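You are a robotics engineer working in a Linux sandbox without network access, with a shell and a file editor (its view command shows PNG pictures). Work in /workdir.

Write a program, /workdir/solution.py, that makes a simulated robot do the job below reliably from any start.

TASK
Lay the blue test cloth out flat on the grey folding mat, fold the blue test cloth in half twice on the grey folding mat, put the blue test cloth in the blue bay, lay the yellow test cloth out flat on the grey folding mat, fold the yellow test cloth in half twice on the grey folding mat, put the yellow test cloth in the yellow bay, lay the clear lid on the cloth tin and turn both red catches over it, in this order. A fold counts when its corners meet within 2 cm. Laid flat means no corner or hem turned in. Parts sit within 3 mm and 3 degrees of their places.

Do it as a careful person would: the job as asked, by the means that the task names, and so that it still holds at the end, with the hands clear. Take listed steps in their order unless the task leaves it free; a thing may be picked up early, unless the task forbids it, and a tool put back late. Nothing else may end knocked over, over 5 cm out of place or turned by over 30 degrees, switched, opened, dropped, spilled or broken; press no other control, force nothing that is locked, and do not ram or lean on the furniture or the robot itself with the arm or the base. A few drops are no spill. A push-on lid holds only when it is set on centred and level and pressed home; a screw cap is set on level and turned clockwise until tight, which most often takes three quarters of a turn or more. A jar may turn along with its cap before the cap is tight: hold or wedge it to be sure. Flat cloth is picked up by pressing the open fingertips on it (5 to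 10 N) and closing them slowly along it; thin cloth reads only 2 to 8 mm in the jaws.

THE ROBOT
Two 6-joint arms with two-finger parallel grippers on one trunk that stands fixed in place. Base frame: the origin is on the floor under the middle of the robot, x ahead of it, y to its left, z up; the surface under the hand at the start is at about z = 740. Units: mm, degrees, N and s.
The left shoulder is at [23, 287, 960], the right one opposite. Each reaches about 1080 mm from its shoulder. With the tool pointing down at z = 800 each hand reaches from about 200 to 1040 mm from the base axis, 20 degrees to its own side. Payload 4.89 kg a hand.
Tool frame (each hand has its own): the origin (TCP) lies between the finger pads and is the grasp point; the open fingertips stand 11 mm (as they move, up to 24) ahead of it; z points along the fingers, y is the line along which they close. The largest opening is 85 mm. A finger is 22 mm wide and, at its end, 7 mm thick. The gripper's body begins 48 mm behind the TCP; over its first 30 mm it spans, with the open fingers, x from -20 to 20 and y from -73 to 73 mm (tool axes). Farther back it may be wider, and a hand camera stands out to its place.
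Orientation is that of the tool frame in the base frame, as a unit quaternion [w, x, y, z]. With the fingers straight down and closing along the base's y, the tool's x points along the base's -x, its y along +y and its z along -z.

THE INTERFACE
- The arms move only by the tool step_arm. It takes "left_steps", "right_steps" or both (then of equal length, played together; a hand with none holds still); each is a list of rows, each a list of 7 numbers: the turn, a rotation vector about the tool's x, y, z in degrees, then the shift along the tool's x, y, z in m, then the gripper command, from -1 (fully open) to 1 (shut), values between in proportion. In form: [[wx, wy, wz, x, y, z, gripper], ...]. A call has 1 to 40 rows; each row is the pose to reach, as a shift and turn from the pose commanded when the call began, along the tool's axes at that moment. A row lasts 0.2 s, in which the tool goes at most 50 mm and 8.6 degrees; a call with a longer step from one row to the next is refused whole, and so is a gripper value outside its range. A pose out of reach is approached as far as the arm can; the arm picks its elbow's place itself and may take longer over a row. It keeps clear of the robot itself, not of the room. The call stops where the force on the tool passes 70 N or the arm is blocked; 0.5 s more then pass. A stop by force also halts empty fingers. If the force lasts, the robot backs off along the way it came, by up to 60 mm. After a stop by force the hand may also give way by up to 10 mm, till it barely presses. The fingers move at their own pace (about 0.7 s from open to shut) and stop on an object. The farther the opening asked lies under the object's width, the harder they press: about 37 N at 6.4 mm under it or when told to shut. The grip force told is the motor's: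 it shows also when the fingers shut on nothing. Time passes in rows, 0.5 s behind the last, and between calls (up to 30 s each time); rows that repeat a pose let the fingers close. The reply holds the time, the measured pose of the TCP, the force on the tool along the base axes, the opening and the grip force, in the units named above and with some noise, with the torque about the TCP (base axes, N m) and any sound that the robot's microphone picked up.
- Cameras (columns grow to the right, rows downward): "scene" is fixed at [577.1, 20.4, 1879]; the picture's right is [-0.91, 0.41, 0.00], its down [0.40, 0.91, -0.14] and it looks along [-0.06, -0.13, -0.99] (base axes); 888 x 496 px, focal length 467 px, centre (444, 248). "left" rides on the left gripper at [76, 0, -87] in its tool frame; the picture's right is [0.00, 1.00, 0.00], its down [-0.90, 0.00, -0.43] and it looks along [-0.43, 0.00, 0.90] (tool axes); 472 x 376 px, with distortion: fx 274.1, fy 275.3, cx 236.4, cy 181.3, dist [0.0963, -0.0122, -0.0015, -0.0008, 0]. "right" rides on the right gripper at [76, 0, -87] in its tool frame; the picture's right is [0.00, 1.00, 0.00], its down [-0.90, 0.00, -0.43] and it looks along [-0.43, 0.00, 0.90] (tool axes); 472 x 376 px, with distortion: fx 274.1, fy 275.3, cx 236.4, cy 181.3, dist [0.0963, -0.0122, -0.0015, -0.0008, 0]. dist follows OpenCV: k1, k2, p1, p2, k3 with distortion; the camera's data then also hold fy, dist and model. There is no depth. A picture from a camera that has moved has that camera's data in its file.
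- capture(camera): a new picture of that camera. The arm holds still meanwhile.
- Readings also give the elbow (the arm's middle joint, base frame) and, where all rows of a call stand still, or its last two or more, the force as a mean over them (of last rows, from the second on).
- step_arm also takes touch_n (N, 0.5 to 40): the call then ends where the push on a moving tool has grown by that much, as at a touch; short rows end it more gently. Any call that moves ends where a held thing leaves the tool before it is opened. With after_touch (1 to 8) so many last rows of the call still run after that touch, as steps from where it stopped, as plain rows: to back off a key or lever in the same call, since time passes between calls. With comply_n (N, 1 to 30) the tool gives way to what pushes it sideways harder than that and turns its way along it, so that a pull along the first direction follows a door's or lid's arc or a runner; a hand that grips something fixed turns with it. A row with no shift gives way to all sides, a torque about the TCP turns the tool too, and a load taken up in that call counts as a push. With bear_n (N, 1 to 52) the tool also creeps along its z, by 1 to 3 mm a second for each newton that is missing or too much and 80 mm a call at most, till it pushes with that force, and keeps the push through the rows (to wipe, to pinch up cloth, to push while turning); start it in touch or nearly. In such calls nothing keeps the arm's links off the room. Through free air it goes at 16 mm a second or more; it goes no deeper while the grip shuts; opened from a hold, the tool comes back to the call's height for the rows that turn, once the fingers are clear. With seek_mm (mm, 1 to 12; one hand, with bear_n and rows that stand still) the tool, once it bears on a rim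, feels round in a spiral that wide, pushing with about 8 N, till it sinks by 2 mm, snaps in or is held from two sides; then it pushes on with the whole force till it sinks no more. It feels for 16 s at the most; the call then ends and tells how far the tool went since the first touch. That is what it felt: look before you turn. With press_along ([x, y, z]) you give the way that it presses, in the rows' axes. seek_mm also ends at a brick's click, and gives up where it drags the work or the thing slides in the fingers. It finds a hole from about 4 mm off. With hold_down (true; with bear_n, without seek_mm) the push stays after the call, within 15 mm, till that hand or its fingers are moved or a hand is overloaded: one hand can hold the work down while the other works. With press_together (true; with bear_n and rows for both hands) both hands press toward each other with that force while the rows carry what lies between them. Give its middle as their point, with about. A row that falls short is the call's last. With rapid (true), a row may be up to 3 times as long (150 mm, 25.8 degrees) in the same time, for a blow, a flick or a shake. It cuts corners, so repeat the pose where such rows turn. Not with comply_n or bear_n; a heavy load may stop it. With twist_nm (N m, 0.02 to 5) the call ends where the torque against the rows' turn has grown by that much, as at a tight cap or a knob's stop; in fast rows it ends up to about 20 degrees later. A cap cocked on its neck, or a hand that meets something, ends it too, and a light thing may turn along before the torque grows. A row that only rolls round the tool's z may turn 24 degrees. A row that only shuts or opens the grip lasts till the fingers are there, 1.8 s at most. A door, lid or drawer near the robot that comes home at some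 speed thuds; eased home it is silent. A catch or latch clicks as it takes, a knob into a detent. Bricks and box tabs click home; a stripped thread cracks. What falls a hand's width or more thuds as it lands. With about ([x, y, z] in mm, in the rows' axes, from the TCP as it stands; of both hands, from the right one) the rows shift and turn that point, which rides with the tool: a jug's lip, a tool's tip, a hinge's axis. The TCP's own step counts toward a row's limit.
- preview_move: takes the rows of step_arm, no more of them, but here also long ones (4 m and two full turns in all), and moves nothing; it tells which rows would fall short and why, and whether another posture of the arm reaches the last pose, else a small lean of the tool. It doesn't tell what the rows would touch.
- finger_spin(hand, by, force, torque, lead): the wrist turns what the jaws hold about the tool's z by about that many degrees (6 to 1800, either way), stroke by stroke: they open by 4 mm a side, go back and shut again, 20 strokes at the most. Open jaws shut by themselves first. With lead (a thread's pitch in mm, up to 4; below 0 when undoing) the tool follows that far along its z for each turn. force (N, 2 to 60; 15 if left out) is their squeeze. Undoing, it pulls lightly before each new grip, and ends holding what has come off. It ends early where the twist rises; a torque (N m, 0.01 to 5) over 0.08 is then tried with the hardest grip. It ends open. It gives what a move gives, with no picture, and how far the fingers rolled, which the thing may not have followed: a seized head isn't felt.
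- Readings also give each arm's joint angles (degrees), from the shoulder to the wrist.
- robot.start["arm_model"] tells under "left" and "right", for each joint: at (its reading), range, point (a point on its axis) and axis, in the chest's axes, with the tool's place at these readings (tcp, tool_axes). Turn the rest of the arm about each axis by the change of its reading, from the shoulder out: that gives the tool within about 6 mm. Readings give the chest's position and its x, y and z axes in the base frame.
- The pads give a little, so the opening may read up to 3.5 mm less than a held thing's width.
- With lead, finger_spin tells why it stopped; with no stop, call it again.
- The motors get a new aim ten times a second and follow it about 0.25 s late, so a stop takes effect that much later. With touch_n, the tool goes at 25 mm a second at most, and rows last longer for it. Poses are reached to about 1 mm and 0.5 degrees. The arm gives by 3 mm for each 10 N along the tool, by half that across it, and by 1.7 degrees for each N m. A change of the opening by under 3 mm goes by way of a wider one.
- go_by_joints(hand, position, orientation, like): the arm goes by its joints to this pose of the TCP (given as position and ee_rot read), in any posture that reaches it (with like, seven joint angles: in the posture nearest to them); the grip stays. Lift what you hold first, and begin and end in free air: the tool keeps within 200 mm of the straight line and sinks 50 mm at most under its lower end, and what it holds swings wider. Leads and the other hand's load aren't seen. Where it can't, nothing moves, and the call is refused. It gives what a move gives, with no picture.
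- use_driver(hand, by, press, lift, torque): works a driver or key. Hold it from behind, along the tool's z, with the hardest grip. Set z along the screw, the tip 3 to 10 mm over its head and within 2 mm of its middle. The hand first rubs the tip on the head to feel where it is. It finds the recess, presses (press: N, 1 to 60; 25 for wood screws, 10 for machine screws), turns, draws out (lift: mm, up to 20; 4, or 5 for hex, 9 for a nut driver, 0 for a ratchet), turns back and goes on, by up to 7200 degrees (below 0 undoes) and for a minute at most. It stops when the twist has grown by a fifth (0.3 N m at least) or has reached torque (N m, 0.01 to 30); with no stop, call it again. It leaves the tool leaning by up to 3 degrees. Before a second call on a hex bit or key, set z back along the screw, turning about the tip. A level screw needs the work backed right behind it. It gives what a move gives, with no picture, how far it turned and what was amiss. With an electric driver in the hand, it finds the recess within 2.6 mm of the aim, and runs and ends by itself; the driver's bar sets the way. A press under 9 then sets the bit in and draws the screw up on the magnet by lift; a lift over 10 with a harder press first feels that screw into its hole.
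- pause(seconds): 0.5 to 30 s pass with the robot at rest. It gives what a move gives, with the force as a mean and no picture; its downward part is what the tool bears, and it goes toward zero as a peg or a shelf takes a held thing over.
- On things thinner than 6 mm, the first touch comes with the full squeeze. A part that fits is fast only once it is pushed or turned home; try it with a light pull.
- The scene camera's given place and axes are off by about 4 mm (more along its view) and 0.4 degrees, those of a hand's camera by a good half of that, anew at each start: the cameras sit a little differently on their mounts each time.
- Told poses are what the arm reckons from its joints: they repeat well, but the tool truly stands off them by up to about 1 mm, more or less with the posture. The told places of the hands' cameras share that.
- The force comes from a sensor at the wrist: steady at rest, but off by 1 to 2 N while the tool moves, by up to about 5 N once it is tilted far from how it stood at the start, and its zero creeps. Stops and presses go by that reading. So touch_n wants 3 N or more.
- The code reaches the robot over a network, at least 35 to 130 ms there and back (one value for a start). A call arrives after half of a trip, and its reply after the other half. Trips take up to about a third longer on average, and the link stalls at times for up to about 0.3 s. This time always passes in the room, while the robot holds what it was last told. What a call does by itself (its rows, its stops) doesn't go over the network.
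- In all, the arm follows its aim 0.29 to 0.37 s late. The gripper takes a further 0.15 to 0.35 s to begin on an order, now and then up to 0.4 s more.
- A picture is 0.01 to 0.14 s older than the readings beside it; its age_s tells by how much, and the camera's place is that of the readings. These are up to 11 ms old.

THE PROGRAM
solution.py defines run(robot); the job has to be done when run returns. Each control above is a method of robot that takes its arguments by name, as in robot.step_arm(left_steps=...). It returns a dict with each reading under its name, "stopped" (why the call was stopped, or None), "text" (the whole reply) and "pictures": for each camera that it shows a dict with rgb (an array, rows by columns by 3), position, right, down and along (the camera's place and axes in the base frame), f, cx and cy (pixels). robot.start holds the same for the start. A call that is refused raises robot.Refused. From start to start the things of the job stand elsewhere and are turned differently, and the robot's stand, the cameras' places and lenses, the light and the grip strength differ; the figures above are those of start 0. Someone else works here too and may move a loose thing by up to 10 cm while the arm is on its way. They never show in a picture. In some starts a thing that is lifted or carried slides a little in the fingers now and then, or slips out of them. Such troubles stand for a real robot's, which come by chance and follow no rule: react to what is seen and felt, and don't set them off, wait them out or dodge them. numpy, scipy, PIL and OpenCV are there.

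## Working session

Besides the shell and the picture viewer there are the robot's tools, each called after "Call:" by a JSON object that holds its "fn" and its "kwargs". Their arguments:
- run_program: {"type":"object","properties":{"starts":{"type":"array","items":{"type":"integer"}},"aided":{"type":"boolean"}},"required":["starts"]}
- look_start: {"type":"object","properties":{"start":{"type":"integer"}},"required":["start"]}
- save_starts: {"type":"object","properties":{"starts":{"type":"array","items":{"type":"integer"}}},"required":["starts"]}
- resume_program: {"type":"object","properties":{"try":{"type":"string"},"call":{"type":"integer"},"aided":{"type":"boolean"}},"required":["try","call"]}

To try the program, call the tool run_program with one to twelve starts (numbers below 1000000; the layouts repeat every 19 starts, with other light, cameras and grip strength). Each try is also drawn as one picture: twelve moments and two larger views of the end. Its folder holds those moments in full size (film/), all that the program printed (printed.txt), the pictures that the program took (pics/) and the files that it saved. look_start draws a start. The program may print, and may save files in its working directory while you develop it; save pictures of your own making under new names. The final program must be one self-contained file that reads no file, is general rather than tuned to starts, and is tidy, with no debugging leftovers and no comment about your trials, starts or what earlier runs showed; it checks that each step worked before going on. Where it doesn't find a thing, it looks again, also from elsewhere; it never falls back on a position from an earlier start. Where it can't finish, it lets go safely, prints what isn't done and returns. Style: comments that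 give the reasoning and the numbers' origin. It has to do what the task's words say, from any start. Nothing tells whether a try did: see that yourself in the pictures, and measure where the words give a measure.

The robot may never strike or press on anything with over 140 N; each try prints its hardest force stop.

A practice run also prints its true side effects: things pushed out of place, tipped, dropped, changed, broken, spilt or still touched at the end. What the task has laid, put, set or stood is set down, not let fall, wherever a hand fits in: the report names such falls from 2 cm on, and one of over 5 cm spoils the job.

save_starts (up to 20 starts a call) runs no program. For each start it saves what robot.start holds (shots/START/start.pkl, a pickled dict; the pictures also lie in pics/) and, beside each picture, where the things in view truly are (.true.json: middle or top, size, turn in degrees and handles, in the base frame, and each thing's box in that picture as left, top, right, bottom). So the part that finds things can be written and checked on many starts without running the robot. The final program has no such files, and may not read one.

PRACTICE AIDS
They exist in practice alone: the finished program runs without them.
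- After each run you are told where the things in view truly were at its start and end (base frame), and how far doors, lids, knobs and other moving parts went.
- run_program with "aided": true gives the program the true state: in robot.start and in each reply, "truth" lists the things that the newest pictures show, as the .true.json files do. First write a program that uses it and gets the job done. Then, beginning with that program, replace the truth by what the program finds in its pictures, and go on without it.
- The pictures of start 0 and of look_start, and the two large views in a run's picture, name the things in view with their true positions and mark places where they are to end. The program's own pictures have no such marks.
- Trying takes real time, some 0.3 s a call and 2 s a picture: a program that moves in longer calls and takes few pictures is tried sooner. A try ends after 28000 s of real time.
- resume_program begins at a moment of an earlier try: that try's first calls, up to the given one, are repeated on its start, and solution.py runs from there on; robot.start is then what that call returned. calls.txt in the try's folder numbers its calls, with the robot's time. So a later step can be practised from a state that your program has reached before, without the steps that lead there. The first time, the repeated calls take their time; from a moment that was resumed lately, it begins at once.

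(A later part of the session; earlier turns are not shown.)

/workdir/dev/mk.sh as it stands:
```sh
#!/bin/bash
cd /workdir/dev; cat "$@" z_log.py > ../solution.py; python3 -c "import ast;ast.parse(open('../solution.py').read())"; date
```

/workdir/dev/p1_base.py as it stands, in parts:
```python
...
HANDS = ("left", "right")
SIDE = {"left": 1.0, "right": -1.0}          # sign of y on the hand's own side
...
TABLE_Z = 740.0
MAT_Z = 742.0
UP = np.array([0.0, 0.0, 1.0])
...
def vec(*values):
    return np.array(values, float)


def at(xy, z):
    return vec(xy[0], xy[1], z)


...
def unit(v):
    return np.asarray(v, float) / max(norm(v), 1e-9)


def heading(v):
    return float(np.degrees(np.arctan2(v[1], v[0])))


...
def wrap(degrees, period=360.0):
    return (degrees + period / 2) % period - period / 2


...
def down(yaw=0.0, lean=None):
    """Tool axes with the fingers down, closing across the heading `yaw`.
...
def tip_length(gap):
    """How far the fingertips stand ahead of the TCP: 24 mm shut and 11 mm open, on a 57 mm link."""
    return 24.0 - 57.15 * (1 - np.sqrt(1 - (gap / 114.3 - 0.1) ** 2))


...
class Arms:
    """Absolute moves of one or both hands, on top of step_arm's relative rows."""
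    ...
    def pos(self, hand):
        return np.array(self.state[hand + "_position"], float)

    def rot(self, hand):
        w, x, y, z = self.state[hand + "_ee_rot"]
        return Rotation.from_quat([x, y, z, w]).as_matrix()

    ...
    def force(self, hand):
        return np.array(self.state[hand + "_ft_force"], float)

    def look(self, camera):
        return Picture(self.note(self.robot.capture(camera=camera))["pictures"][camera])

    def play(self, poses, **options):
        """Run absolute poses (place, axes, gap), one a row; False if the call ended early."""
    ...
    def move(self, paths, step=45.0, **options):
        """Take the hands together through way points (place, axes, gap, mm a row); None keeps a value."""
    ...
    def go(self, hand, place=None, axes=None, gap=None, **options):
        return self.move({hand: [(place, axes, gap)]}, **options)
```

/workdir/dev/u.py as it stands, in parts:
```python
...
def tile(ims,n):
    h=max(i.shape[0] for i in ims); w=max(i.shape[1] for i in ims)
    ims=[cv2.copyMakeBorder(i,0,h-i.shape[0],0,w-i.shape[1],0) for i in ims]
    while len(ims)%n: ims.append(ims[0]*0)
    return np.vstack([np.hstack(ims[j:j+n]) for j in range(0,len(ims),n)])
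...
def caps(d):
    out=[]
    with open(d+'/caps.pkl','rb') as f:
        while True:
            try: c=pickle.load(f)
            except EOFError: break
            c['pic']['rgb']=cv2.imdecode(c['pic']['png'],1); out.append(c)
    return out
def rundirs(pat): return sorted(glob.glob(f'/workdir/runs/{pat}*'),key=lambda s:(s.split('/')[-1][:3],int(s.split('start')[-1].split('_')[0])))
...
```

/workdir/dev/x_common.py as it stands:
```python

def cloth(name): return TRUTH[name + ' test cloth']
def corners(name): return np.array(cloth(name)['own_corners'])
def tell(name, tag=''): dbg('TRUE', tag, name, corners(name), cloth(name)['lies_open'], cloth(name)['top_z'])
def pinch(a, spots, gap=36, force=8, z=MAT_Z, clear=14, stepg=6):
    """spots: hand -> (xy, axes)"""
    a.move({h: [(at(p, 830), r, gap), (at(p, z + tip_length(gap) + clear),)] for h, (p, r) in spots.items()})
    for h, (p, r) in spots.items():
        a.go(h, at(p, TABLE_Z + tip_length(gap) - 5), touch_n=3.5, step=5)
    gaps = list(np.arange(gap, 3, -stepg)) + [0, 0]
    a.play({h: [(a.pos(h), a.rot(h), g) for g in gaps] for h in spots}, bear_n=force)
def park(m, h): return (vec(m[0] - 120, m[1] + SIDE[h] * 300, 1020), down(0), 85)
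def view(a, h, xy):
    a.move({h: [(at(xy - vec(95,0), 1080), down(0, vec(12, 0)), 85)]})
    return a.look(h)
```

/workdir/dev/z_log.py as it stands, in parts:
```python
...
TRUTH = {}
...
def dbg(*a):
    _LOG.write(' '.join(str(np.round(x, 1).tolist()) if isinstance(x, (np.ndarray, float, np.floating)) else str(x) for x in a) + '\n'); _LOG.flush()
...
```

View /workdir/dev/v/s.jpg

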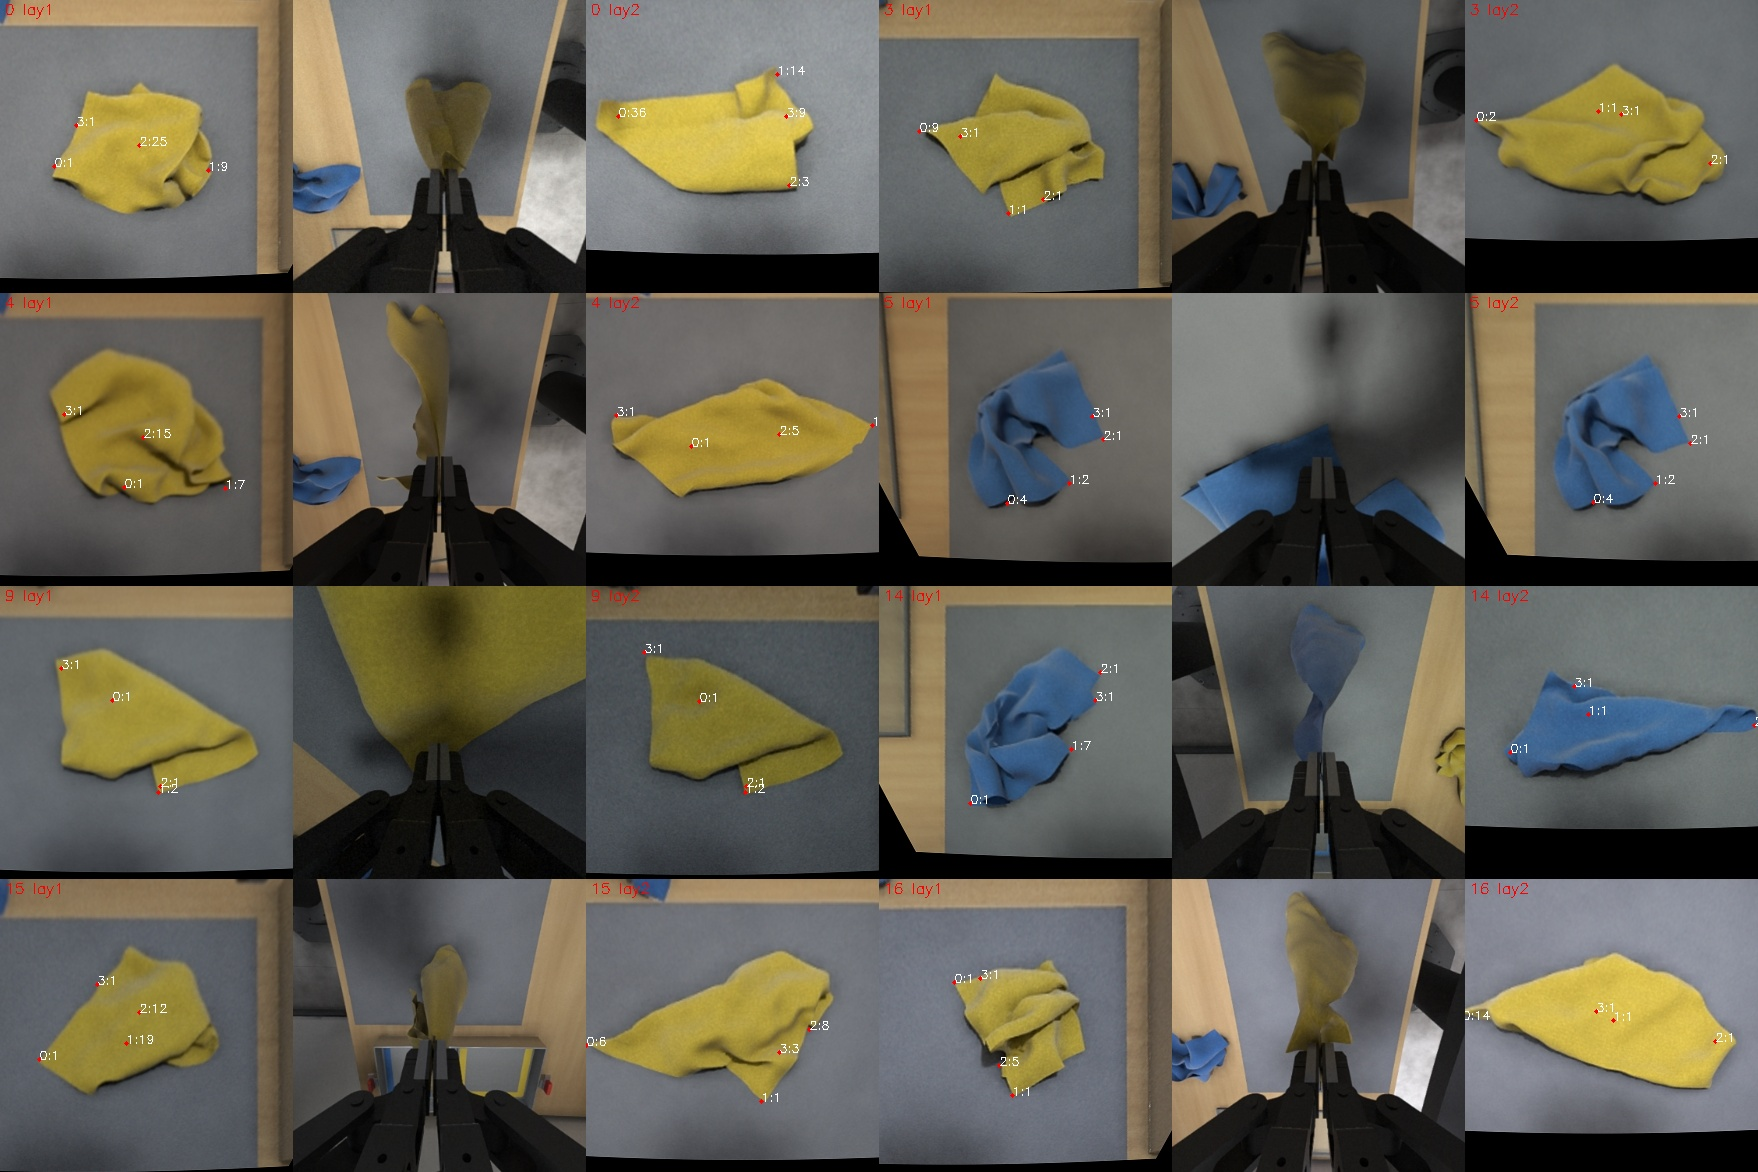

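```bash
cd /workdir; for s in 5 9 3 4 14 15 16; do echo $s; grep -E "^\[(4|11|12) " runs/004_start$s/log.txt | cut -c1-130; done; cd dev; python3 - <<'E'
from u import *
ims=[]
for d in rundirs('004'):
    cs=caps(d); l=d.split('start')[-1]
    im=cs[1]['pic']['rgb'][120:330,110:360,::-1]; im=cv2.resize(im,None,fx=1.5,fy=1.5); cv2.putText(im,l,(4,14),0,.5,(0,0,255),1); ims.append(im)
cv2.imwrite('v/s.jpg',tile(ims,4))
E
```

```text
5
[4 54s t=16.4] step_arm 7 {'bear_n': 8} l:[848.5, 46.8, 767.0] F[-1.0, 0.5, 7.6] g3.6/11.9
[11 108s t=33.2] step_arm 5 {'touch_n': 3.5} r:[551.5, -23.3, 766.2] F[-0.5, -0.2, 1.0] g36.4/0.0 STOP stopped in row 5 (right han
[12 122s t=37.3] step_arm 8 {'bear_n': 8} r:[552.0, -23.5, 766.7] F[0.8, -0.9, 9.0] g0.0/27.1
9
[4 55s t=17.9] step_arm 7 {'bear_n': 8} r:[766.2, -280.8, 766.2] F[0.3, 0.2, 9.1] g3.2/6.5
[11 105s t=35.1] step_arm 5 {'touch_n': 3.5} l:[548.5, -81.3, 766.3] F[-0.6, 0.5, 1.9] g36.0/0.3 STOP stopped in row 5 (left hand)
[12 131s t=43.1] step_arm 8 {'bear_n': 8} l:[547.9, -81.7, 767.3] F[-2.4, 1.4, 8.3] g6.5/2.3
3
[4 65s t=15.9] step_arm 7 {'bear_n': 8} r:[863.3, -241.4, 766.6] F[0.7, -0.5, 8.0] g2.4/9.6
[11 118s t=33.8] step_arm 5 {'touch_n': 3.5} l:[649.6, -109.8, 765.0] F[0.2, -0.6, 2.2] g36.4/0.0 STOP stopped in row 5 (left hand
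[12 131s t=37.2] step_arm 8 {'bear_n': 8} l:[649.3, -109.8, 766.3] F[-2.7, 1.2, 8.4] g1.6/32.9
4
[4 45s t=10.7] step_arm 7 {'bear_n': 8} r:[779.6, -193.1, 768.5] F[0.1, -1.1, 8.5] g9.7/21.9
[11 102s t=27.7] step_arm 5 {'touch_n': 3.5} l:[599.5, -87.2, 767.8] F[-0.7, -1.1, 0.6] g36.3/0.1 STOP stopped in row 5 (left hand
[12 129s t=35.6] step_arm 8 {'bear_n': 8} l:[600.5, -87.9, 767.3] F[1.0, 0.4, 7.9] g7.9/3.2
14
[4 39s t=10.7] step_arm 7 {'bear_n': 8} l:[782.6, 69.2, 767.1] F[-1.1, -0.7, 8.9] g9.2/20.5
[11 103s t=27.8] step_arm 5 {'touch_n': 3.5} r:[573.7, -30.5, 767.4] F[-0.2, -0.4, 1.5] g35.7/0.1 STOP stopped in row 5 (right han
[12 128s t=35.4] step_arm 8 {'bear_n': 8} r:[575.1, -29.8, 768.6] F[0.9, -0.1, 8.7] g5.2/2.5
15
[4 57s t=15.9] step_arm 7 {'bear_n': 8} r:[869.9, -251.4, 766.1] F[-0.4, -1.3, 8.2] g2.9/4.3
[11 108s t=33.5] step_arm 5 {'touch_n': 3.5} l:[545.4, -52.3, 766.7] F[0.2, 0.4, 1.9] g36.5/0.6 STOP stopped in row 5 (left hand):
[12 136s t=41.6] step_arm 8 {'bear_n': 8} l:[545.5, -53.5, 767.8] F[-1.1, 1.4, 8.7] g3.5/4.5
16
[4 55s t=14.9] step_arm 7 {'bear_n': 8} r:[752.6, -226.2, 765.6] F[0.2, -0.8, 8.1] g2.4/9.0
[11 113s t=32.0] step_arm 5 {'touch_n': 3.5} l:[520.0, -116.3, 766.2] F[-0.8, 0.6, 2.0] g35.7/0.1 STOP stopped in row 5 (left hand
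[12 132s t=36.7] step_arm 8 {'bear_n': 8} l:[519.9, -116.7, 767.0] F[0.2, 1.4, 8.8] g2.1/23.5
```

View /workdir/dev/v/s.jpg

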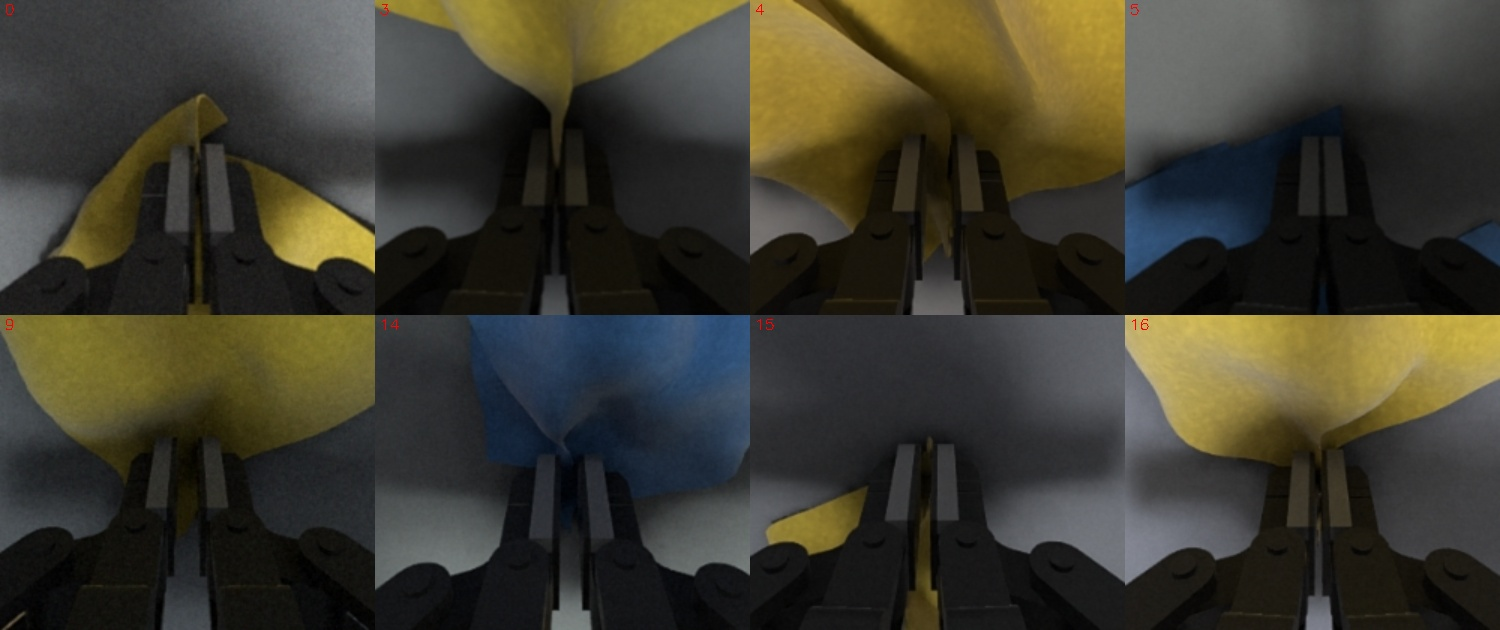

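```bash
cd /workdir; cat >> dev/x_common.py <<'E'
def pinch(a, spots, gap=36, force=8, z=MAT_Z, clear=12, stepg=8, high=830):
    a.move({h: [(at(p, high), r, gap), (at(p, z + tip_length(gap) + clear),)] for h, (p, r) in spots.items()})
    for h, (p, r) in spots.items():
        a.go(h, at(p, TABLE_Z + tip_length(gap) - 5), touch_n=3.5, step=5)
    gaps = list(np.arange(gap, 3, -stepg)) + [0]
    a.play({h: [(a.pos(h), a.rot(h), g) for g in gaps] for h in spots}, bear_n=force)
    for i in range(2):
        a.play({h: [(a.pos(h), a.rot(h), 0)] * 2 for h in spots})
E
cat > dev/e4.py <<'E'
def run(robot):
    a = Arms(robot)
    m = np.array(TRUTH['grey folding mat']['top'][:2])
    name='blue'
    oc = corners(name)[:, :2]; c = np.array(cloth(name)['centre'][:2])
    sp={}
    for h,i in (('left',3),('right',2)):
        d = unit(c-oc[i]); sp[h]=(oc[i]+20*d, down(wrap(heading(d),180)))
    pinch(a, sp)
    a.move({h: [(at(sp[h][0]-vec(10,0),830),), (at(m+vec(100,SIDE[h]*105),1000), down(SIDE[h]*45)), (at(m+vec(-130,SIDE[h]*105),1080),)] for h in HANDS})
    a.look('left'); a.look('scene'); tell(name,'hang')
    for w in range(110,150,4):
        a.move({h: [(at(m+vec(-130,SIDE[h]*w),1080),)] for h in HANDS})
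        if a.force('right')[1]-a.force('left')[1] > 4: break
    w-=3
    a.look('left'); a.look('scene'); tell(name,'taut')
    a.move({h: [(at(m+vec(-190,SIDE[h]*w),1050),),(),(),(at(m+vec(60,SIDE[h]*w),810),None,None,30),(at(m+vec(125,SIDE[h]*w),771),None,None,20)] for h in HANDS})
    a.look('left'); tell(name,'laid')
    a.move({h: [(None,None,40),(),(a.pos(h)+UP*60,)] for h in HANDS})
    a.move({'right':[park(m,'right')]})
    view(a,'left',m); tell(name,'flat')
E
dev/mk.sh p1_base.py x_common.py e4.py
```

```text
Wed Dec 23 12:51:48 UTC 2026
```

Call:
{"fn": "run_program", "kwargs": {"starts": [16], "aided": true}}

```text
start 16: the program ran to its end; ended at 39 s after 27 calls; force stops 0; side effects: none; picture: runs/005_start16/film.png
truly, at the start (base frame, mm): blue test cloth middle [759.0, 31.0, 755.0], its own corners [[669.0, 41.0, 741.0], [680.0, -29.0, 741.0], [808.0, -88.0, 745.0], [884.0, 72.0, 747.0]], 35% lying open; grey folding mat top [445.0, -82.0, 742.0], turned -90.0 degrees; blue bay top [400.0, -442.0, 744.0], turned -90.0 degrees; yellow test cloth middle [781.0, -218.0, 757.0], its own corners [[761.0, -162.0, 741.0], [714.0, -238.0, 765.0], [810.0, -343.0, 741.0], [861.0, -201.0, 741.0]], 28% lying open; yellow bay top [580.0, -442.0, 744.0], turned -90.0 degrees; clear tin lid middle [545.0, 304.0, 757.0], turned -93.0 degrees; front turn catch middle [298.0, -438.0, 800.0], turned to -0.0 degrees (shut 0.0, open 90.0); cloth tin middle [490.0, -442.0, 765.0], turned -90.0 degrees; back turn catch middle [682.0, -438.0, 800.0], turned to 0.0 degrees (shut 0.0, open 90.0)
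truly, at the end (base frame, mm): blue test cloth middle [761.0, 31.0, 754.0], its own corners [[668.0, 41.0, 741.0], [675.0, -29.0, 741.0], [799.0, -92.0, 741.0], [891.0, 77.0, 743.0]], 37% lying open; grey folding mat top [445.0, -82.0, 742.0], turned -90.0 degrees; blue bay top [400.0, -442.0, 744.0], turned -90.0 degrees; yellow test cloth middle [781.0, -218.0, 757.0], its own corners [[761.0, -162.0, 741.0], [714.0, -238.0, 765.0], [810.0, -343.0, 741.0], [861.0, -201.0, 741.0]], 28% lying open; yellow bay top [580.0, -442.0, 744.0], turned -90.0 degrees; clear tin lid middle [545.0, 304.0, 757.0], turned -93.0 degrees; front turn catch middle [298.0, -438.0, 800.0], turned to -0.0 degrees (shut 0.0, open 90.0); cloth tin middle [490.0, -442.0, 765.0], turned -90.0 degrees; back turn catch middle [682.0, -438.0, 800.0], turned to 0.0 degrees (shut 0.0, open 90.0)
truly, parts that move: front turn catch turns from 0 (shut) to 90 (open) degrees: -0 at the start, -0 to -0 on the way, -0 at the end; back turn catch turns from 0 (shut) to 90 (open) degrees: 0 at the start, 0 to 0 on the way, 0 at the end
```

```bash
cd /workdir; cat runs/005_start16/log.txt | grep -v capture| cut -c1-200; cd dev; cat > allcaps.py <<'E'
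import sys
from u import *
ims=[]
for d in rundirs(sys.argv[1]):
    for c in caps(d):
        im=c['pic']['rgb'][:,:,::-1].copy()
        if c['camera']=='scene': im=cv2.resize(im[:,133:755],(472,376),interpolation=cv2.INTER_AREA)
        cv2.putText(im,d.split('/')[-1]+f" {c['n']} {c['camera']}",(4,14),0,.5,(0,0,255),1); ims.append(im)
sc=float(sys.argv[3]) if len(sys.argv)>3 else 1
if len(sys.argv)>4: ims=eval('ims['+sys.argv[4]+']')
cv2.imwrite('v/s.jpg',cv2.resize(tile(ims,int(sys.argv[2])),None,fx=sc,fy=sc,interpolation=cv2.INTER_AREA))
E
python3 allcaps.py 005 3
```

```text
[1 3s t=3.6] step_arm 14  l:[865.3, 65.8, 776.8] F[-0.8, 0.0, -0.3] g36.0/0.0 r:[800.6, -69.8, 776.7] F[0.5, 0.1, 1.2] g36.4/0.1
[2 6s t=5.2] step_arm 4 {'touch_n': 3.5} l:[865.0, 65.7, 764.0] F[-0.5, 1.2, 1.9] g36.0/0.1 STOP stopped in row 4 (left hand): the force on the tool changed by as much
[3 11s t=6.8] step_arm 4 {'touch_n': 3.5} r:[801.1, -69.9, 763.6] F[-0.6, 0.3, 1.3] g36.4/0.2 STOP stopped in row 4 (right hand): the force on the tool changed by as muc
[4 26s t=10.6] step_arm 6 {'bear_n': 8} l:[865.6, 65.4, 764.9] F[-0.7, 0.9, 8.1] g0.0/19.1 r:[801.3, -69.4, 764.5] F[-1.3, 1.4, 8.5] g0.0/19.5
[5 32s t=11.8] step_arm 2  l:[865.6, 65.4, 764.9] F[-0.7, 0.9, 7.9] g0.0/19.5 r:[801.3, -69.4, 764.5] F[-1.4, 1.1, 8.2] g0.0/19.5
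[6 37s t=13.0] step_arm 2  l:[865.6, 65.4, 764.9] F[-0.7, 0.5, 8.2] g0.0/19.4 r:[801.3, -69.4, 764.5] F[-1.1, 1.3, 8.4] g0.0/19.1
[7 40s t=14.1] step_arm 16  l:[862.7, 67.8, 781.6] F[1.2, 2.2, -2.9] g0.0/19.3 r:[797.4, -71.3, 782.3] F[0.6, -1.1, -1.6] g0.0/19.6 STOP stopped in row 3 (left hand): the held thing left the tool; the
TRUE hang blue [[668.0, 41.0, 741.0], [675.0, -29.0, 741.0], [799.0, -92.0, 741.0], [891.0, 77.0, 743.0]] 0.4 790.0
[10 45s t=17.8] step_arm 14  l:[312.5, 28.0, 1079.2] F[-0.1, 0.4, -0.2] g0.0/18.8 r:[312.3, -190.7, 1079.0] F[0.7, 0.4, 0.0] g0.0/19.4
[11 47s t=18.8] step_arm 1  l:[314.3, 31.2, 1080.2] F[-1.3, 0.7, -0.3] g0.0/19.6 r:[315.3, -195.6, 1079.9] F[-0.3, 0.4, 0.8] g0.0/18.7
[12 48s t=19.8] step_arm 1  l:[315.5, 35.7, 1080.2] F[-0.7, -0.2, 0.7] g0.0/19.6 r:[315.2, -200.4, 1080.0] F[0.1, -0.3, -0.4] g0.0/19.6
[13 50s t=20.8] step_arm 1  l:[314.7, 40.1, 1079.9] F[-0.4, 0.1, 0.0] g0.0/19.1 r:[314.6, -203.6, 1080.2] F[-0.1, -0.6, -0.3] g0.0/19.8
[14 51s t=21.8] step_arm 1  l:[315.4, 44.2, 1079.9] F[-1.0, -0.7, 0.2] g0.0/19.0 r:[315.3, -208.7, 1080.0] F[0.2, 0.3, 0.5] g0.0/19.5
[15 53s t=22.7] step_arm 1  l:[314.9, 47.7, 1080.0] F[-0.6, 0.6, 0.4] g0.0/19.9 r:[315.0, -211.7, 1080.0] F[-0.2, 0.2, 0.3] g0.0/20.0
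[16 54s t=23.7] step_arm 1  l:[315.0, 52.0, 1079.9] F[-0.9, 0.7, 0.4] g0.0/19.2 r:[315.1, -215.4, 1080.2] F[0.5, -0.2, 0.0] g0.0/19.7
[17 55s t=24.7] step_arm 1  l:[314.7, 56.1, 1079.9] F[0.0, -0.2, 1.2] g0.0/19.4 r:[315.3, -220.3, 1080.1] F[-0.2, -0.2, -0.1] g0.0/19.5
[18 57s t=25.6] step_arm 1  l:[314.9, 60.1, 1080.1] F[-0.7, 0.4, -0.6] g0.0/19.2 r:[314.7, -223.5, 1080.3] F[-0.4, 1.0, 0.1] g0.0/19.0
[19 58s t=26.6] step_arm 1  l:[314.8, 64.3, 1080.2] F[-0.5, -0.2, -0.5] g0.0/19.1 r:[315.1, -228.9, 1079.4] F[-0.1, 0.4, 0.1] g0.0/19.0
TRUE taut blue [[668.0, 41.0, 741.0], [675.0, -29.0, 741.0], [799.0, -92.0, 741.0], [891.0, 77.0, 743.0]] 0.4 790.0
[22 64s t=31.6] step_arm 20  l:[569.7, 61.5, 770.1] F[0.0, 1.0, 0.5] g0.0/19.3 r:[569.4, -225.3, 770.5] F[0.5, -0.1, 0.4] g0.0/19.2
TRUE laid blue [[668.0, 41.0, 741.0], [675.0, -29.0, 741.0], [799.0, -92.0, 741.0], [891.0, 77.0, 743.0]] 0.4 790.0
[24 67s t=34.1] step_arm 4  l:[569.5, 61.8, 830.2] F[-1.9, 0.3, -0.4] g39.9/0.1 r:[569.6, -225.0, 830.5] F[0.2, 0.3, 1.1] g39.9/0.0
[25 70s t=36.8] step_arm 9  r:[324.9, -381.5, 1020.3] F[-1.1, 0.1, 0.1] g85.0/0.1
[26 72s t=39.4] step_arm 9  l:[350.6, -82.7, 1080.8] F[-0.5, 0.2, -0.4] g85.0/0.1
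TRUE flat blue [[668.0, 41.0, 741.0], [675.0, -29.0, 741.0], [799.0, -92.0, 741.0], [891.0, 77.0, 743.0]] 0.4 790.0
```

View /workdir/dev/v/s.jpg

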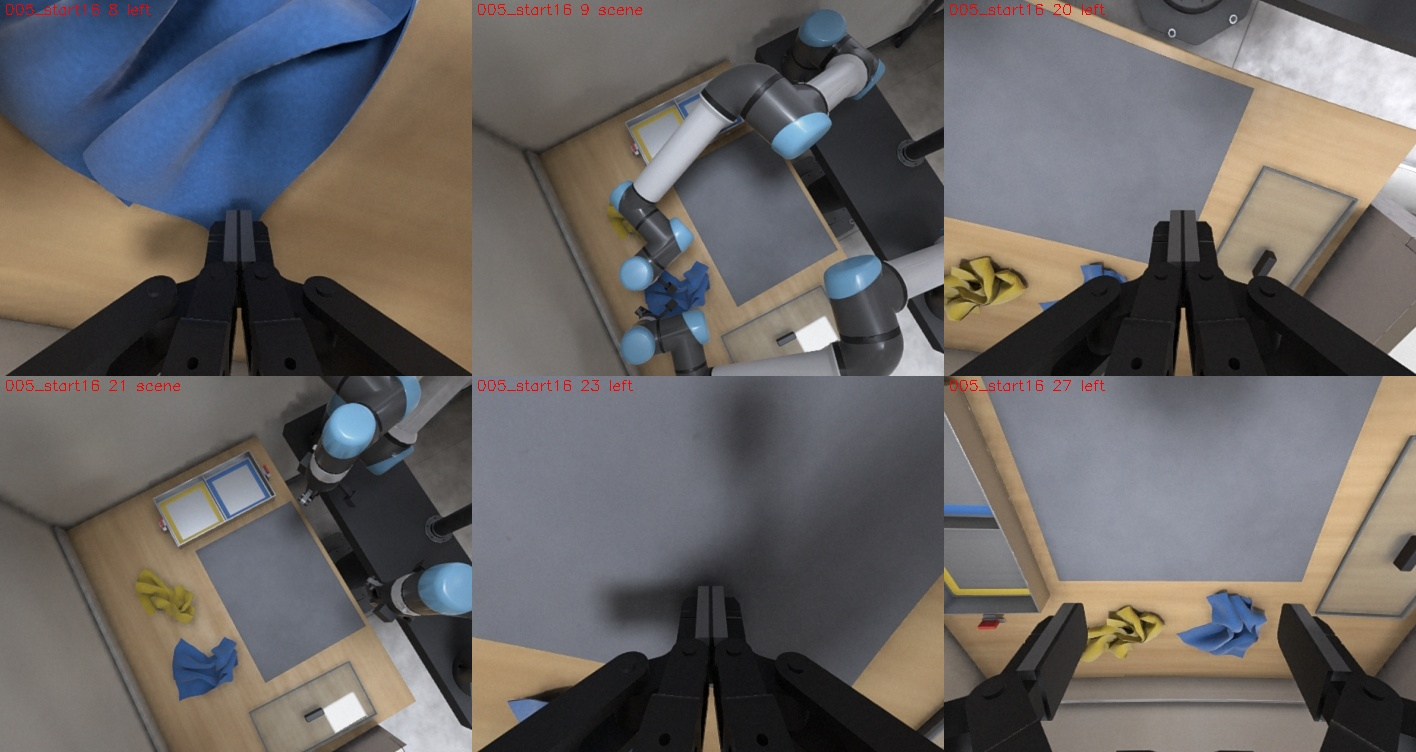

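```bash
cd /workdir; cat > dev/e5.py <<'E'
def trial(a, name, rng, picks, big=False):
    oc = corners(name)[:, :2]; c = np.array(cloth(name)['centre'][:2])
    gap = rng.choice([60, 70, 85] if big else [45, 55, 65, 85]); force = rng.choice([5, 8, 12]); stepg = rng.choice([4, 8, 14])
    sp={}; ins={}
    for h,i in picks:
        ins[h]=rng.choice([25,32,40] if big else [14,20,28,36]); d = unit(c-oc[i]); sp[h]=(oc[i]+ins[h]*d, down(wrap(heading(d),180)))
    t0=a.state['time_s']
    pinch(a, sp, gap=gap, force=force, stepg=stepg, high=800)
    g0={h:a.gap(h) for h in sp}
    p0={h:a.pos(h) for h in sp}
    for _ in range(3):
        if a.move({h:[(p0[h]+UP*30,None,None,10)] for h in sp}): break
    for h in sp: dbg('RES',h,'gap',gap,'F',force,'step',stepg,'inset',ins[h],'->',g0[h],a.gap(h),a.state[h+'_gripper_force'],'t',a.state['time_s']-t0)
    return sp,p0
def run(robot):
    a = Arms(robot)
    rng=np.random.default_rng(int(robot.start['pictures']['scene']['f']*10))
    m = np.array(TRUTH['grey folding mat']['top'][:2])
    name='blue'
    for k in range(4):
        sp,p0=trial(a,name,rng,(('left',3),('right',2)),True)
        a.look('left')
        if min(a.gap(h) for h in HANDS)>1: break
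        a.move({h:[(p0[h]+UP*4,),(None,None,40),(p0[h]+UP*50,)] for h in sp}); a.look('left')
    else: return
    a.move({h: [(at(sp[h][0]-vec(10,0),830),), (at(m+vec(100,SIDE[h]*95),1000), down(SIDE[h]*45)), (at(m+vec(-130,SIDE[h]*95),1080),)] for h in HANDS})
    a.look('left'); tell(name,'hang')
    for w in range(100,140,4):
        a.move({h: [(at(m+vec(-130,SIDE[h]*w),1080),)] for h in HANDS})
        if a.force('right')[1]-a.force('left')[1] > 3.5: break
    w-=3
    a.look('left'); tell(name,'taut')
    a.move({h: [(at(m+vec(-190,SIDE[h]*w),1050),),(),(),(at(m+vec(60,SIDE[h]*w),810),None,None,30),(at(m+vec(115,SIDE[h]*w),771),None,None,20)] for h in HANDS})
    a.look('left'); tell(name,'laid')
    a.move({h: [(None,None,50),(),(a.pos(h)+UP*60,)] for h in HANDS})
    a.move({'right':[park(m,'right')]})
    view(a,'left',m); tell(name,'flat')
    if cloth(name)['lies_open']<.85: return
    a.move({'left':[(at(m+vec(0,130),900),)]})
    for k in range(6):
        oc=corners(name); order=np.argsort(oc[:,0]); pair=order[:2] if k%2==0 else order[2:]
        pair=pair[np.argsort(-oc[pair,1])]
        sp,p0=trial(a,name,rng,(('left',pair[0]),('right',pair[1])))
        a.look('left')
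        a.move({h:[(p0[h]+UP*4,),(None,None,45),(p0[h]+UP*70,)] for h in sp}); a.look('left'); tell(name,'after')
E
dev/mk.sh p1_base.py x_common.py e5.py
```

```text
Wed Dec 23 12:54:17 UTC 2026
```

Call:
{"fn": "run_program", "kwargs": {"starts": [16,35,54,73,92,111], "aided": true}}

```text
start 16: the program ran to its end; ended at 41 s after 20 calls; force stops 0; side effects: none; picture: runs/006_start16/film.png
truly, at the start (base frame, mm): blue test cloth middle [759.0, 31.0, 755.0], its own corners [[669.0, 41.0, 741.0], [680.0, -29.0, 741.0], [808.0, -88.0, 745.0], [884.0, 72.0, 747.0]], 35% lying open; grey folding mat top [445.0, -82.0, 742.0], turned -90.0 degrees; blue bay top [400.0, -442.0, 744.0], turned -90.0 degrees; yellow test cloth middle [781.0, -218.0, 757.0], its own corners [[761.0, -162.0, 741.0], [714.0, -238.0, 765.0], [810.0, -343.0, 741.0], [861.0, -201.0, 741.0]], 28% lying open; yellow bay top [580.0, -442.0, 744.0], turned -90.0 degrees; clear tin lid middle [545.0, 304.0, 757.0], turned -93.0 degrees; front turn catch middle [298.0, -438.0, 800.0], turned to -0.0 degrees (shut 0.0, open 90.0); cloth tin middle [490.0, -442.0, 765.0], turned -90.0 degrees; back turn catch middle [682.0, -438.0, 800.0], turned to 0.0 degrees (shut 0.0, open 90.0)
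truly, at the end (base frame, mm): blue test cloth middle [457.0, -88.0, 746.0], its own corners [[315.0, 36.0, 743.0], [334.0, -195.0, 743.0], [582.0, -203.0, 761.0], [577.0, 44.0, 753.0]], 82% lying open; grey folding mat top [445.0, -82.0, 742.0], turned -90.0 degrees; blue bay top [400.0, -442.0, 744.0], turned -90.0 degrees; yellow test cloth middle [781.0, -218.0, 757.0], its own corners [[761.0, -162.0, 741.0], [714.0, -238.0, 765.0], [810.0, -343.0, 741.0], [861.0, -201.0, 741.0]], 28% lying open; yellow bay top [580.0, -442.0, 744.0], turned -90.0 degrees; clear tin lid middle [545.0, 304.0, 757.0], turned -93.0 degrees; front turn catch middle [298.0, -438.0, 800.0], turned to -0.0 degrees (shut 0.0, open 90.0); cloth tin middle [490.0, -442.0, 765.0], turned -90.0 degrees; back turn catch middle [682.0, -438.0, 800.0], turned to 0.0 degrees (shut 0.0, open 90.0)
truly, parts that move: front turn catch turns from 0 (shut) to 90 (open) degrees: -0 at the start, -0 to -0 on the way, -0 at the end; back turn catch turns from 0 (shut) to 90 (open) degrees: 0 at the start, 0 to 0 on the way, 0 at the end

start 35: the program ran to its end; ended at 39 s after 18 calls; force stops 0; side effects: none; picture: runs/006_start35/film.png
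truly, at the start (base frame, mm): blue test cloth middle [759.0, 31.0, 755.0], its own corners [[669.0, 41.0, 741.0], [680.0, -29.0, 741.0], [808.0, -88.0, 745.0], [884.0, 72.0, 747.0]], 35% lying open; grey folding mat top [445.0, -82.0, 742.0], turned -90.0 degrees; blue bay top [400.0, -442.0, 744.0], turned -90.0 degrees; yellow test cloth middle [781.0, -218.0, 757.0], its own corners [[761.0, -162.0, 741.0], [714.0, -238.0, 765.0], [810.0, -343.0, 741.0], [861.0, -201.0, 741.0]], 28% lying open; yellow bay top [580.0, -442.0, 744.0], turned -90.0 degrees; clear tin lid middle [545.0, 304.0, 757.0], turned -93.0 degrees; cloth tin middle [490.0, -442.0, 765.0], turned -90.0 degrees; front turn catch middle [298.0, -438.0, 800.0], turned to -0.0 degrees (shut 0.0, open 90.0); back turn catch middle [682.0, -438.0, 800.0], turned to 0.0 degrees (shut 0.0, open 90.0)
truly, at the end (base frame, mm): blue test cloth middle [465.0, -70.0, 751.0], its own corners [[357.0, -26.0, 746.0], [331.0, -160.0, 760.0], [567.0, -196.0, 769.0], [585.0, 38.0, 758.0]], 65% lying open; grey folding mat top [445.0, -82.0, 742.0], turned -90.0 degrees; blue bay top [400.0, -442.0, 744.0], turned -90.0 degrees; yellow test cloth middle [781.0, -218.0, 757.0], its own corners [[761.0, -162.0, 741.0], [714.0, -238.0, 765.0], [810.0, -343.0, 741.0], [861.0, -201.0, 741.0]], 28% lying open; yellow bay top [580.0, -442.0, 744.0], turned -90.0 degrees; clear tin lid middle [545.0, 304.0, 757.0], turned -93.0 degrees; front turn catch middle [298.0, -438.0, 800.0], turned to -0.0 degrees (shut 0.0, open 90.0); cloth tin middle [490.0, -442.0, 765.0], turned -90.0 degrees; back turn catch middle [682.0, -438.0, 800.0], turned to 0.0 degrees (shut 0.0, open 90.0)
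truly, parts that move: front turn catch turns from 0 (shut) to 90 (open) degrees: -0 at the start, -0 to -0 on the way, -0 at the end; back turn catch turns from 0 (shut) to 90 (open) degrees: 0 at the start, 0 to 0 on the way, 0 at the end

start 54: the program ran to its end; ended at 37 s after 18 calls; force stops 0; side effects: none; picture: runs/006_start54/film.png
truly, at the start (base frame, mm): blue test cloth middle [759.0, 31.0, 755.0], its own corners [[669.0, 40.0, 741.0], [680.0, -30.0, 741.0], [808.0, -88.0, 745.0], [884.0, 72.0, 747.0]], 35% lying open; grey folding mat top [445.0, -82.0, 742.0], turned -90.0 degrees; blue bay top [400.0, -442.0, 744.0], turned -90.0 degrees; yellow test cloth middle [781.0, -218.0, 757.0], its own corners [[761.0, -163.0, 741.0], [714.0, -238.0, 765.0], [809.0, -343.0, 741.0], [861.0, -201.0, 741.0]], 28% lying open; yellow bay top [580.0, -442.0, 744.0], turned -90.0 degrees; clear tin lid middle [545.0, 304.0, 757.0], turned -93.0 degrees; back turn catch middle [682.0, -438.0, 800.0], turned to 0.0 degrees (shut 0.0, open 90.0); cloth tin middle [490.0, -442.0, 765.0], turned -90.0 degrees; front turn catch middle [298.0, -438.0, 800.0], turned to -0.0 degrees (shut 0.0, open 90.0)
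truly, at the end (base frame, mm): blue test cloth middle [462.0, -77.0, 748.0], its own corners [[357.0, -50.0, 743.0], [324.0, -181.0, 750.0], [569.0, -201.0, 766.0], [588.0, 10.0, 747.0]], 69% lying open; grey folding mat top [445.0, -82.0, 742.0], turned -90.0 degrees; blue bay top [400.0, -442.0, 744.0], turned -90.0 degrees; yellow test cloth middle [781.0, -218.0, 757.0], its own corners [[761.0, -163.0, 741.0], [714.0, -238.0, 765.0], [809.0, -343.0, 741.0], [861.0, -201.0, 741.0]], 28% lying open; yellow bay top [580.0, -442.0, 744.0], turned -90.0 degrees; clear tin lid middle [545.0, 304.0, 757.0], turned -93.0 degrees; front turn catch middle [298.0, -438.0, 800.0], turned to -0.0 degrees (shut 0.0, open 90.0); cloth tin middle [490.0, -442.0, 765.0], turned -90.0 degrees; back turn catch middle [682.0, -438.0, 800.0], turned to 0.0 degrees (shut 0.0, open 90.0)
truly, parts that move: back turn catch turns from 0 (shut) to 90 (open) degrees: 0 at the start, 0 to 0 on the way, 0 at the end; front turn catch turns from 0 (shut) to 90 (open) degrees: -0 at the start, -0 to -0 on the way, -0 at the end

start 73: the program ran to its end; ended at 35 s after 19 calls; force stops 0; side effects: none; picture: runs/006_start73/film.png
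truly, at the start (base frame, mm): blue test cloth middle [759.0, 31.0, 755.0], its own corners [[669.0, 40.0, 741.0], [680.0, -30.0, 741.0], [808.0, -88.0, 745.0], [884.0, 72.0, 747.0]], 35% lying open; grey folding mat top [445.0, -82.0, 742.0], turned -90.0 degrees; blue bay top [400.0, -442.0, 744.0], turned -90.0 degrees; yellow test cloth middle [781.0, -218.0, 757.0], its own corners [[761.0, -163.0, 741.0], [714.0, -238.0, 765.0], [809.0, -343.0, 741.0], [861.0, -201.0, 741.0]], 28% lying open; yellow bay top [580.0, -442.0, 744.0], turned -90.0 degrees; clear tin lid middle [545.0, 304.0, 757.0], turned -93.0 degrees; back turn catch middle [682.0, -438.0, 800.0], turned to 0.0 degrees (shut 0.0, open 90.0); cloth tin middle [490.0, -442.0, 765.0], turned -90.0 degrees; front turn catch middle [298.0, -438.0, 800.0], turned to -0.0 degrees (shut 0.0, open 90.0)
truly, at the end (base frame, mm): blue test cloth middle [453.0, -57.0, 752.0], its own corners [[324.0, 52.0, 743.0], [352.0, -184.0, 743.0], [579.0, -150.0, 743.0], [494.0, 92.0, 770.0]], 67% lying open; grey folding mat top [445.0, -82.0, 742.0], turned -90.0 degrees; blue bay top [400.0, -442.0, 744.0], turned -90.0 degrees; yellow test cloth middle [781.0, -218.0, 757.0], its own corners [[761.0, -163.0, 741.0], [714.0, -238.0, 765.0], [809.0, -343.0, 741.0], [861.0, -201.0, 741.0]], 28% lying open; yellow bay top [580.0, -442.0, 744.0], turned -90.0 degrees; clear tin lid middle [545.0, 304.0, 757.0], turned -93.0 degrees; front turn catch middle [298.0, -438.0, 800.0], turned to -0.0 degrees (shut 0.0, open 90.0); cloth tin middle [490.0, -442.0, 765.0], turned -90.0 degrees; back turn catch middle [682.0, -438.0, 800.0], turned to 0.0 degrees (shut 0.0, open 90.0)
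truly, parts that move: back turn catch turns from 0 (shut) to 90 (open) degrees: 0 at the start, 0 to 0 on the way, 0 at the end; front turn catch turns from 0 (shut) to 90 (open) degrees: -0 at the start, -0 to -0 on the way, -0 at the end

start 92: the program ran to its end; ended at 155 s after 83 calls; force stops 2, the hardest at 70 N; side effects: none; picture: runs/006_start92/film.png
truly, at the start (base frame, mm): blue test cloth middle [759.0, 31.0, 755.0], its own corners [[669.0, 41.0, 741.0], [680.0, -29.0, 741.0], [808.0, -88.0, 745.0], [884.0, 72.0, 747.0]], 35% lying open; grey folding mat top [445.0, -82.0, 742.0], turned -90.0 degrees; blue bay top [400.0, -442.0, 744.0], turned -90.0 degrees; yellow test cloth middle [781.0, -218.0, 757.0], its own corners [[761.0, -162.0, 741.0], [714.0, -238.0, 765.0], [810.0, -343.0, 741.0], [861.0, -201.0, 741.0]], 28% lying open; yellow bay top [580.0, -442.0, 744.0], turned -90.0 degrees; clear tin lid middle [545.0, 304.0, 757.0], turned -93.0 degrees; cloth tin middle [490.0, -442.0, 765.0], turned -90.0 degrees; front turn catch middle [298.0, -438.0, 800.0], turned to -0.0 degrees (shut 0.0, open 90.0); back turn catch middle [682.0, -438.0, 800.0], turned to 0.0 degrees (shut 0.0, open 90.0)
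truly, at the end (base frame, mm): blue test cloth middle [465.0, -64.0, 747.0], its own corners [[354.0, 91.0, 748.0], [346.0, -182.0, 743.0], [590.0, -185.0, 758.0], [586.0, 1.0, 743.0]], 77% lying open; grey folding mat top [445.0, -82.0, 742.0], turned -90.0 degrees; blue bay top [400.0, -442.0, 744.0], turned -90.0 degrees; yellow test cloth middle [781.0, -218.0, 757.0], its own corners [[761.0, -162.0, 741.0], [714.0, -238.0, 765.0], [810.0, -343.0, 741.0], [861.0, -201.0, 741.0]], 28% lying open; yellow bay top [580.0, -442.0, 744.0], turned -90.0 degrees; clear tin lid middle [545.0, 304.0, 757.0], turned -93.0 degrees; back turn catch middle [682.0, -438.0, 800.0], turned to 0.0 degrees (shut 0.0, open 90.0); cloth tin middle [490.0, -442.0, 765.0], turned -90.0 degrees; front turn catch middle [298.0, -438.0, 800.0], turned to -0.0 degrees (shut 0.0, open 90.0)
truly, parts that move: front turn catch turns from 0 (shut) to 90 (open) degrees: -0 at the start, -0 to -0 on the way, -0 at the end; back turn catch turns from 0 (shut) to 90 (open) degrees: 0 at the start, 0 to 0 on the way, 0 at the end

start 111: the program ran to its end; ended at 70 s after 38 calls; force stops 0; side effects: none; picture: runs/006_start111/film.png
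truly, at the start (base frame, mm): blue test cloth middle [759.0, 31.0, 755.0], its own corners [[669.0, 41.0, 741.0], [680.0, -29.0, 741.0], [808.0, -88.0, 745.0], [884.0, 72.0, 747.0]], 35% lying open; grey folding mat top [445.0, -82.0, 742.0], turned -90.0 degrees; blue bay top [400.0, -442.0, 744.0], turned -90.0 degrees; yellow test cloth middle [781.0, -218.0, 757.0], its own corners [[761.0, -162.0, 741.0], [714.0, -238.0, 765.0], [810.0, -343.0, 741.0], [861.0, -201.0, 741.0]], 28% lying open; yellow bay top [580.0, -442.0, 744.0], turned -90.0 degrees; clear tin lid middle [545.0, 304.0, 757.0], turned -93.0 degrees; front turn catch middle [298.0, -438.0, 800.0], turned to -0.0 degrees (shut 0.0, open 90.0); cloth tin middle [490.0, -442.0, 765.0], turned -90.0 degrees; back turn catch middle [682.0, -438.0, 800.0], turned to 0.0 degrees (shut 0.0, open 90.0)
truly, at the end (base frame, mm): blue test cloth middle [456.0, -81.0, 752.0], its own corners [[323.0, 24.0, 743.0], [334.0, -156.0, 743.0], [559.0, -215.0, 746.0], [553.0, 30.0, 766.0]], 64% lying open; grey folding mat top [445.0, -82.0, 742.0], turned -90.0 degrees; blue bay top [400.0, -442.0, 744.0], turned -90.0 degrees; yellow test cloth middle [781.0, -218.0, 757.0], its own corners [[761.0, -162.0, 741.0], [714.0, -238.0, 765.0], [810.0, -343.0, 741.0], [861.0, -201.0, 741.0]], 28% lying open; yellow bay top [580.0, -442.0, 744.0], turned -90.0 degrees; clear tin lid middle [545.0, 304.0, 757.0], turned -93.0 degrees; front turn catch middle [298.0, -438.0, 800.0], turned to -0.0 degrees (shut 0.0, open 90.0); cloth tin middle [490.0, -442.0, 765.0], turned -90.0 degrees; back turn catch middle [682.0, -438.0, 800.0], turned to 0.0 degrees (shut 0.0, open 90.0)
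truly, parts that move: front turn catch turns from 0 (shut) to 90 (open) degrees: -0 at the start, -0 to -0 on the way, -0 at the end; back turn catch turns from 0 (shut) to 90 (open) degrees: 0 at the start, 0 to 0 on the way, 0 at the end
```

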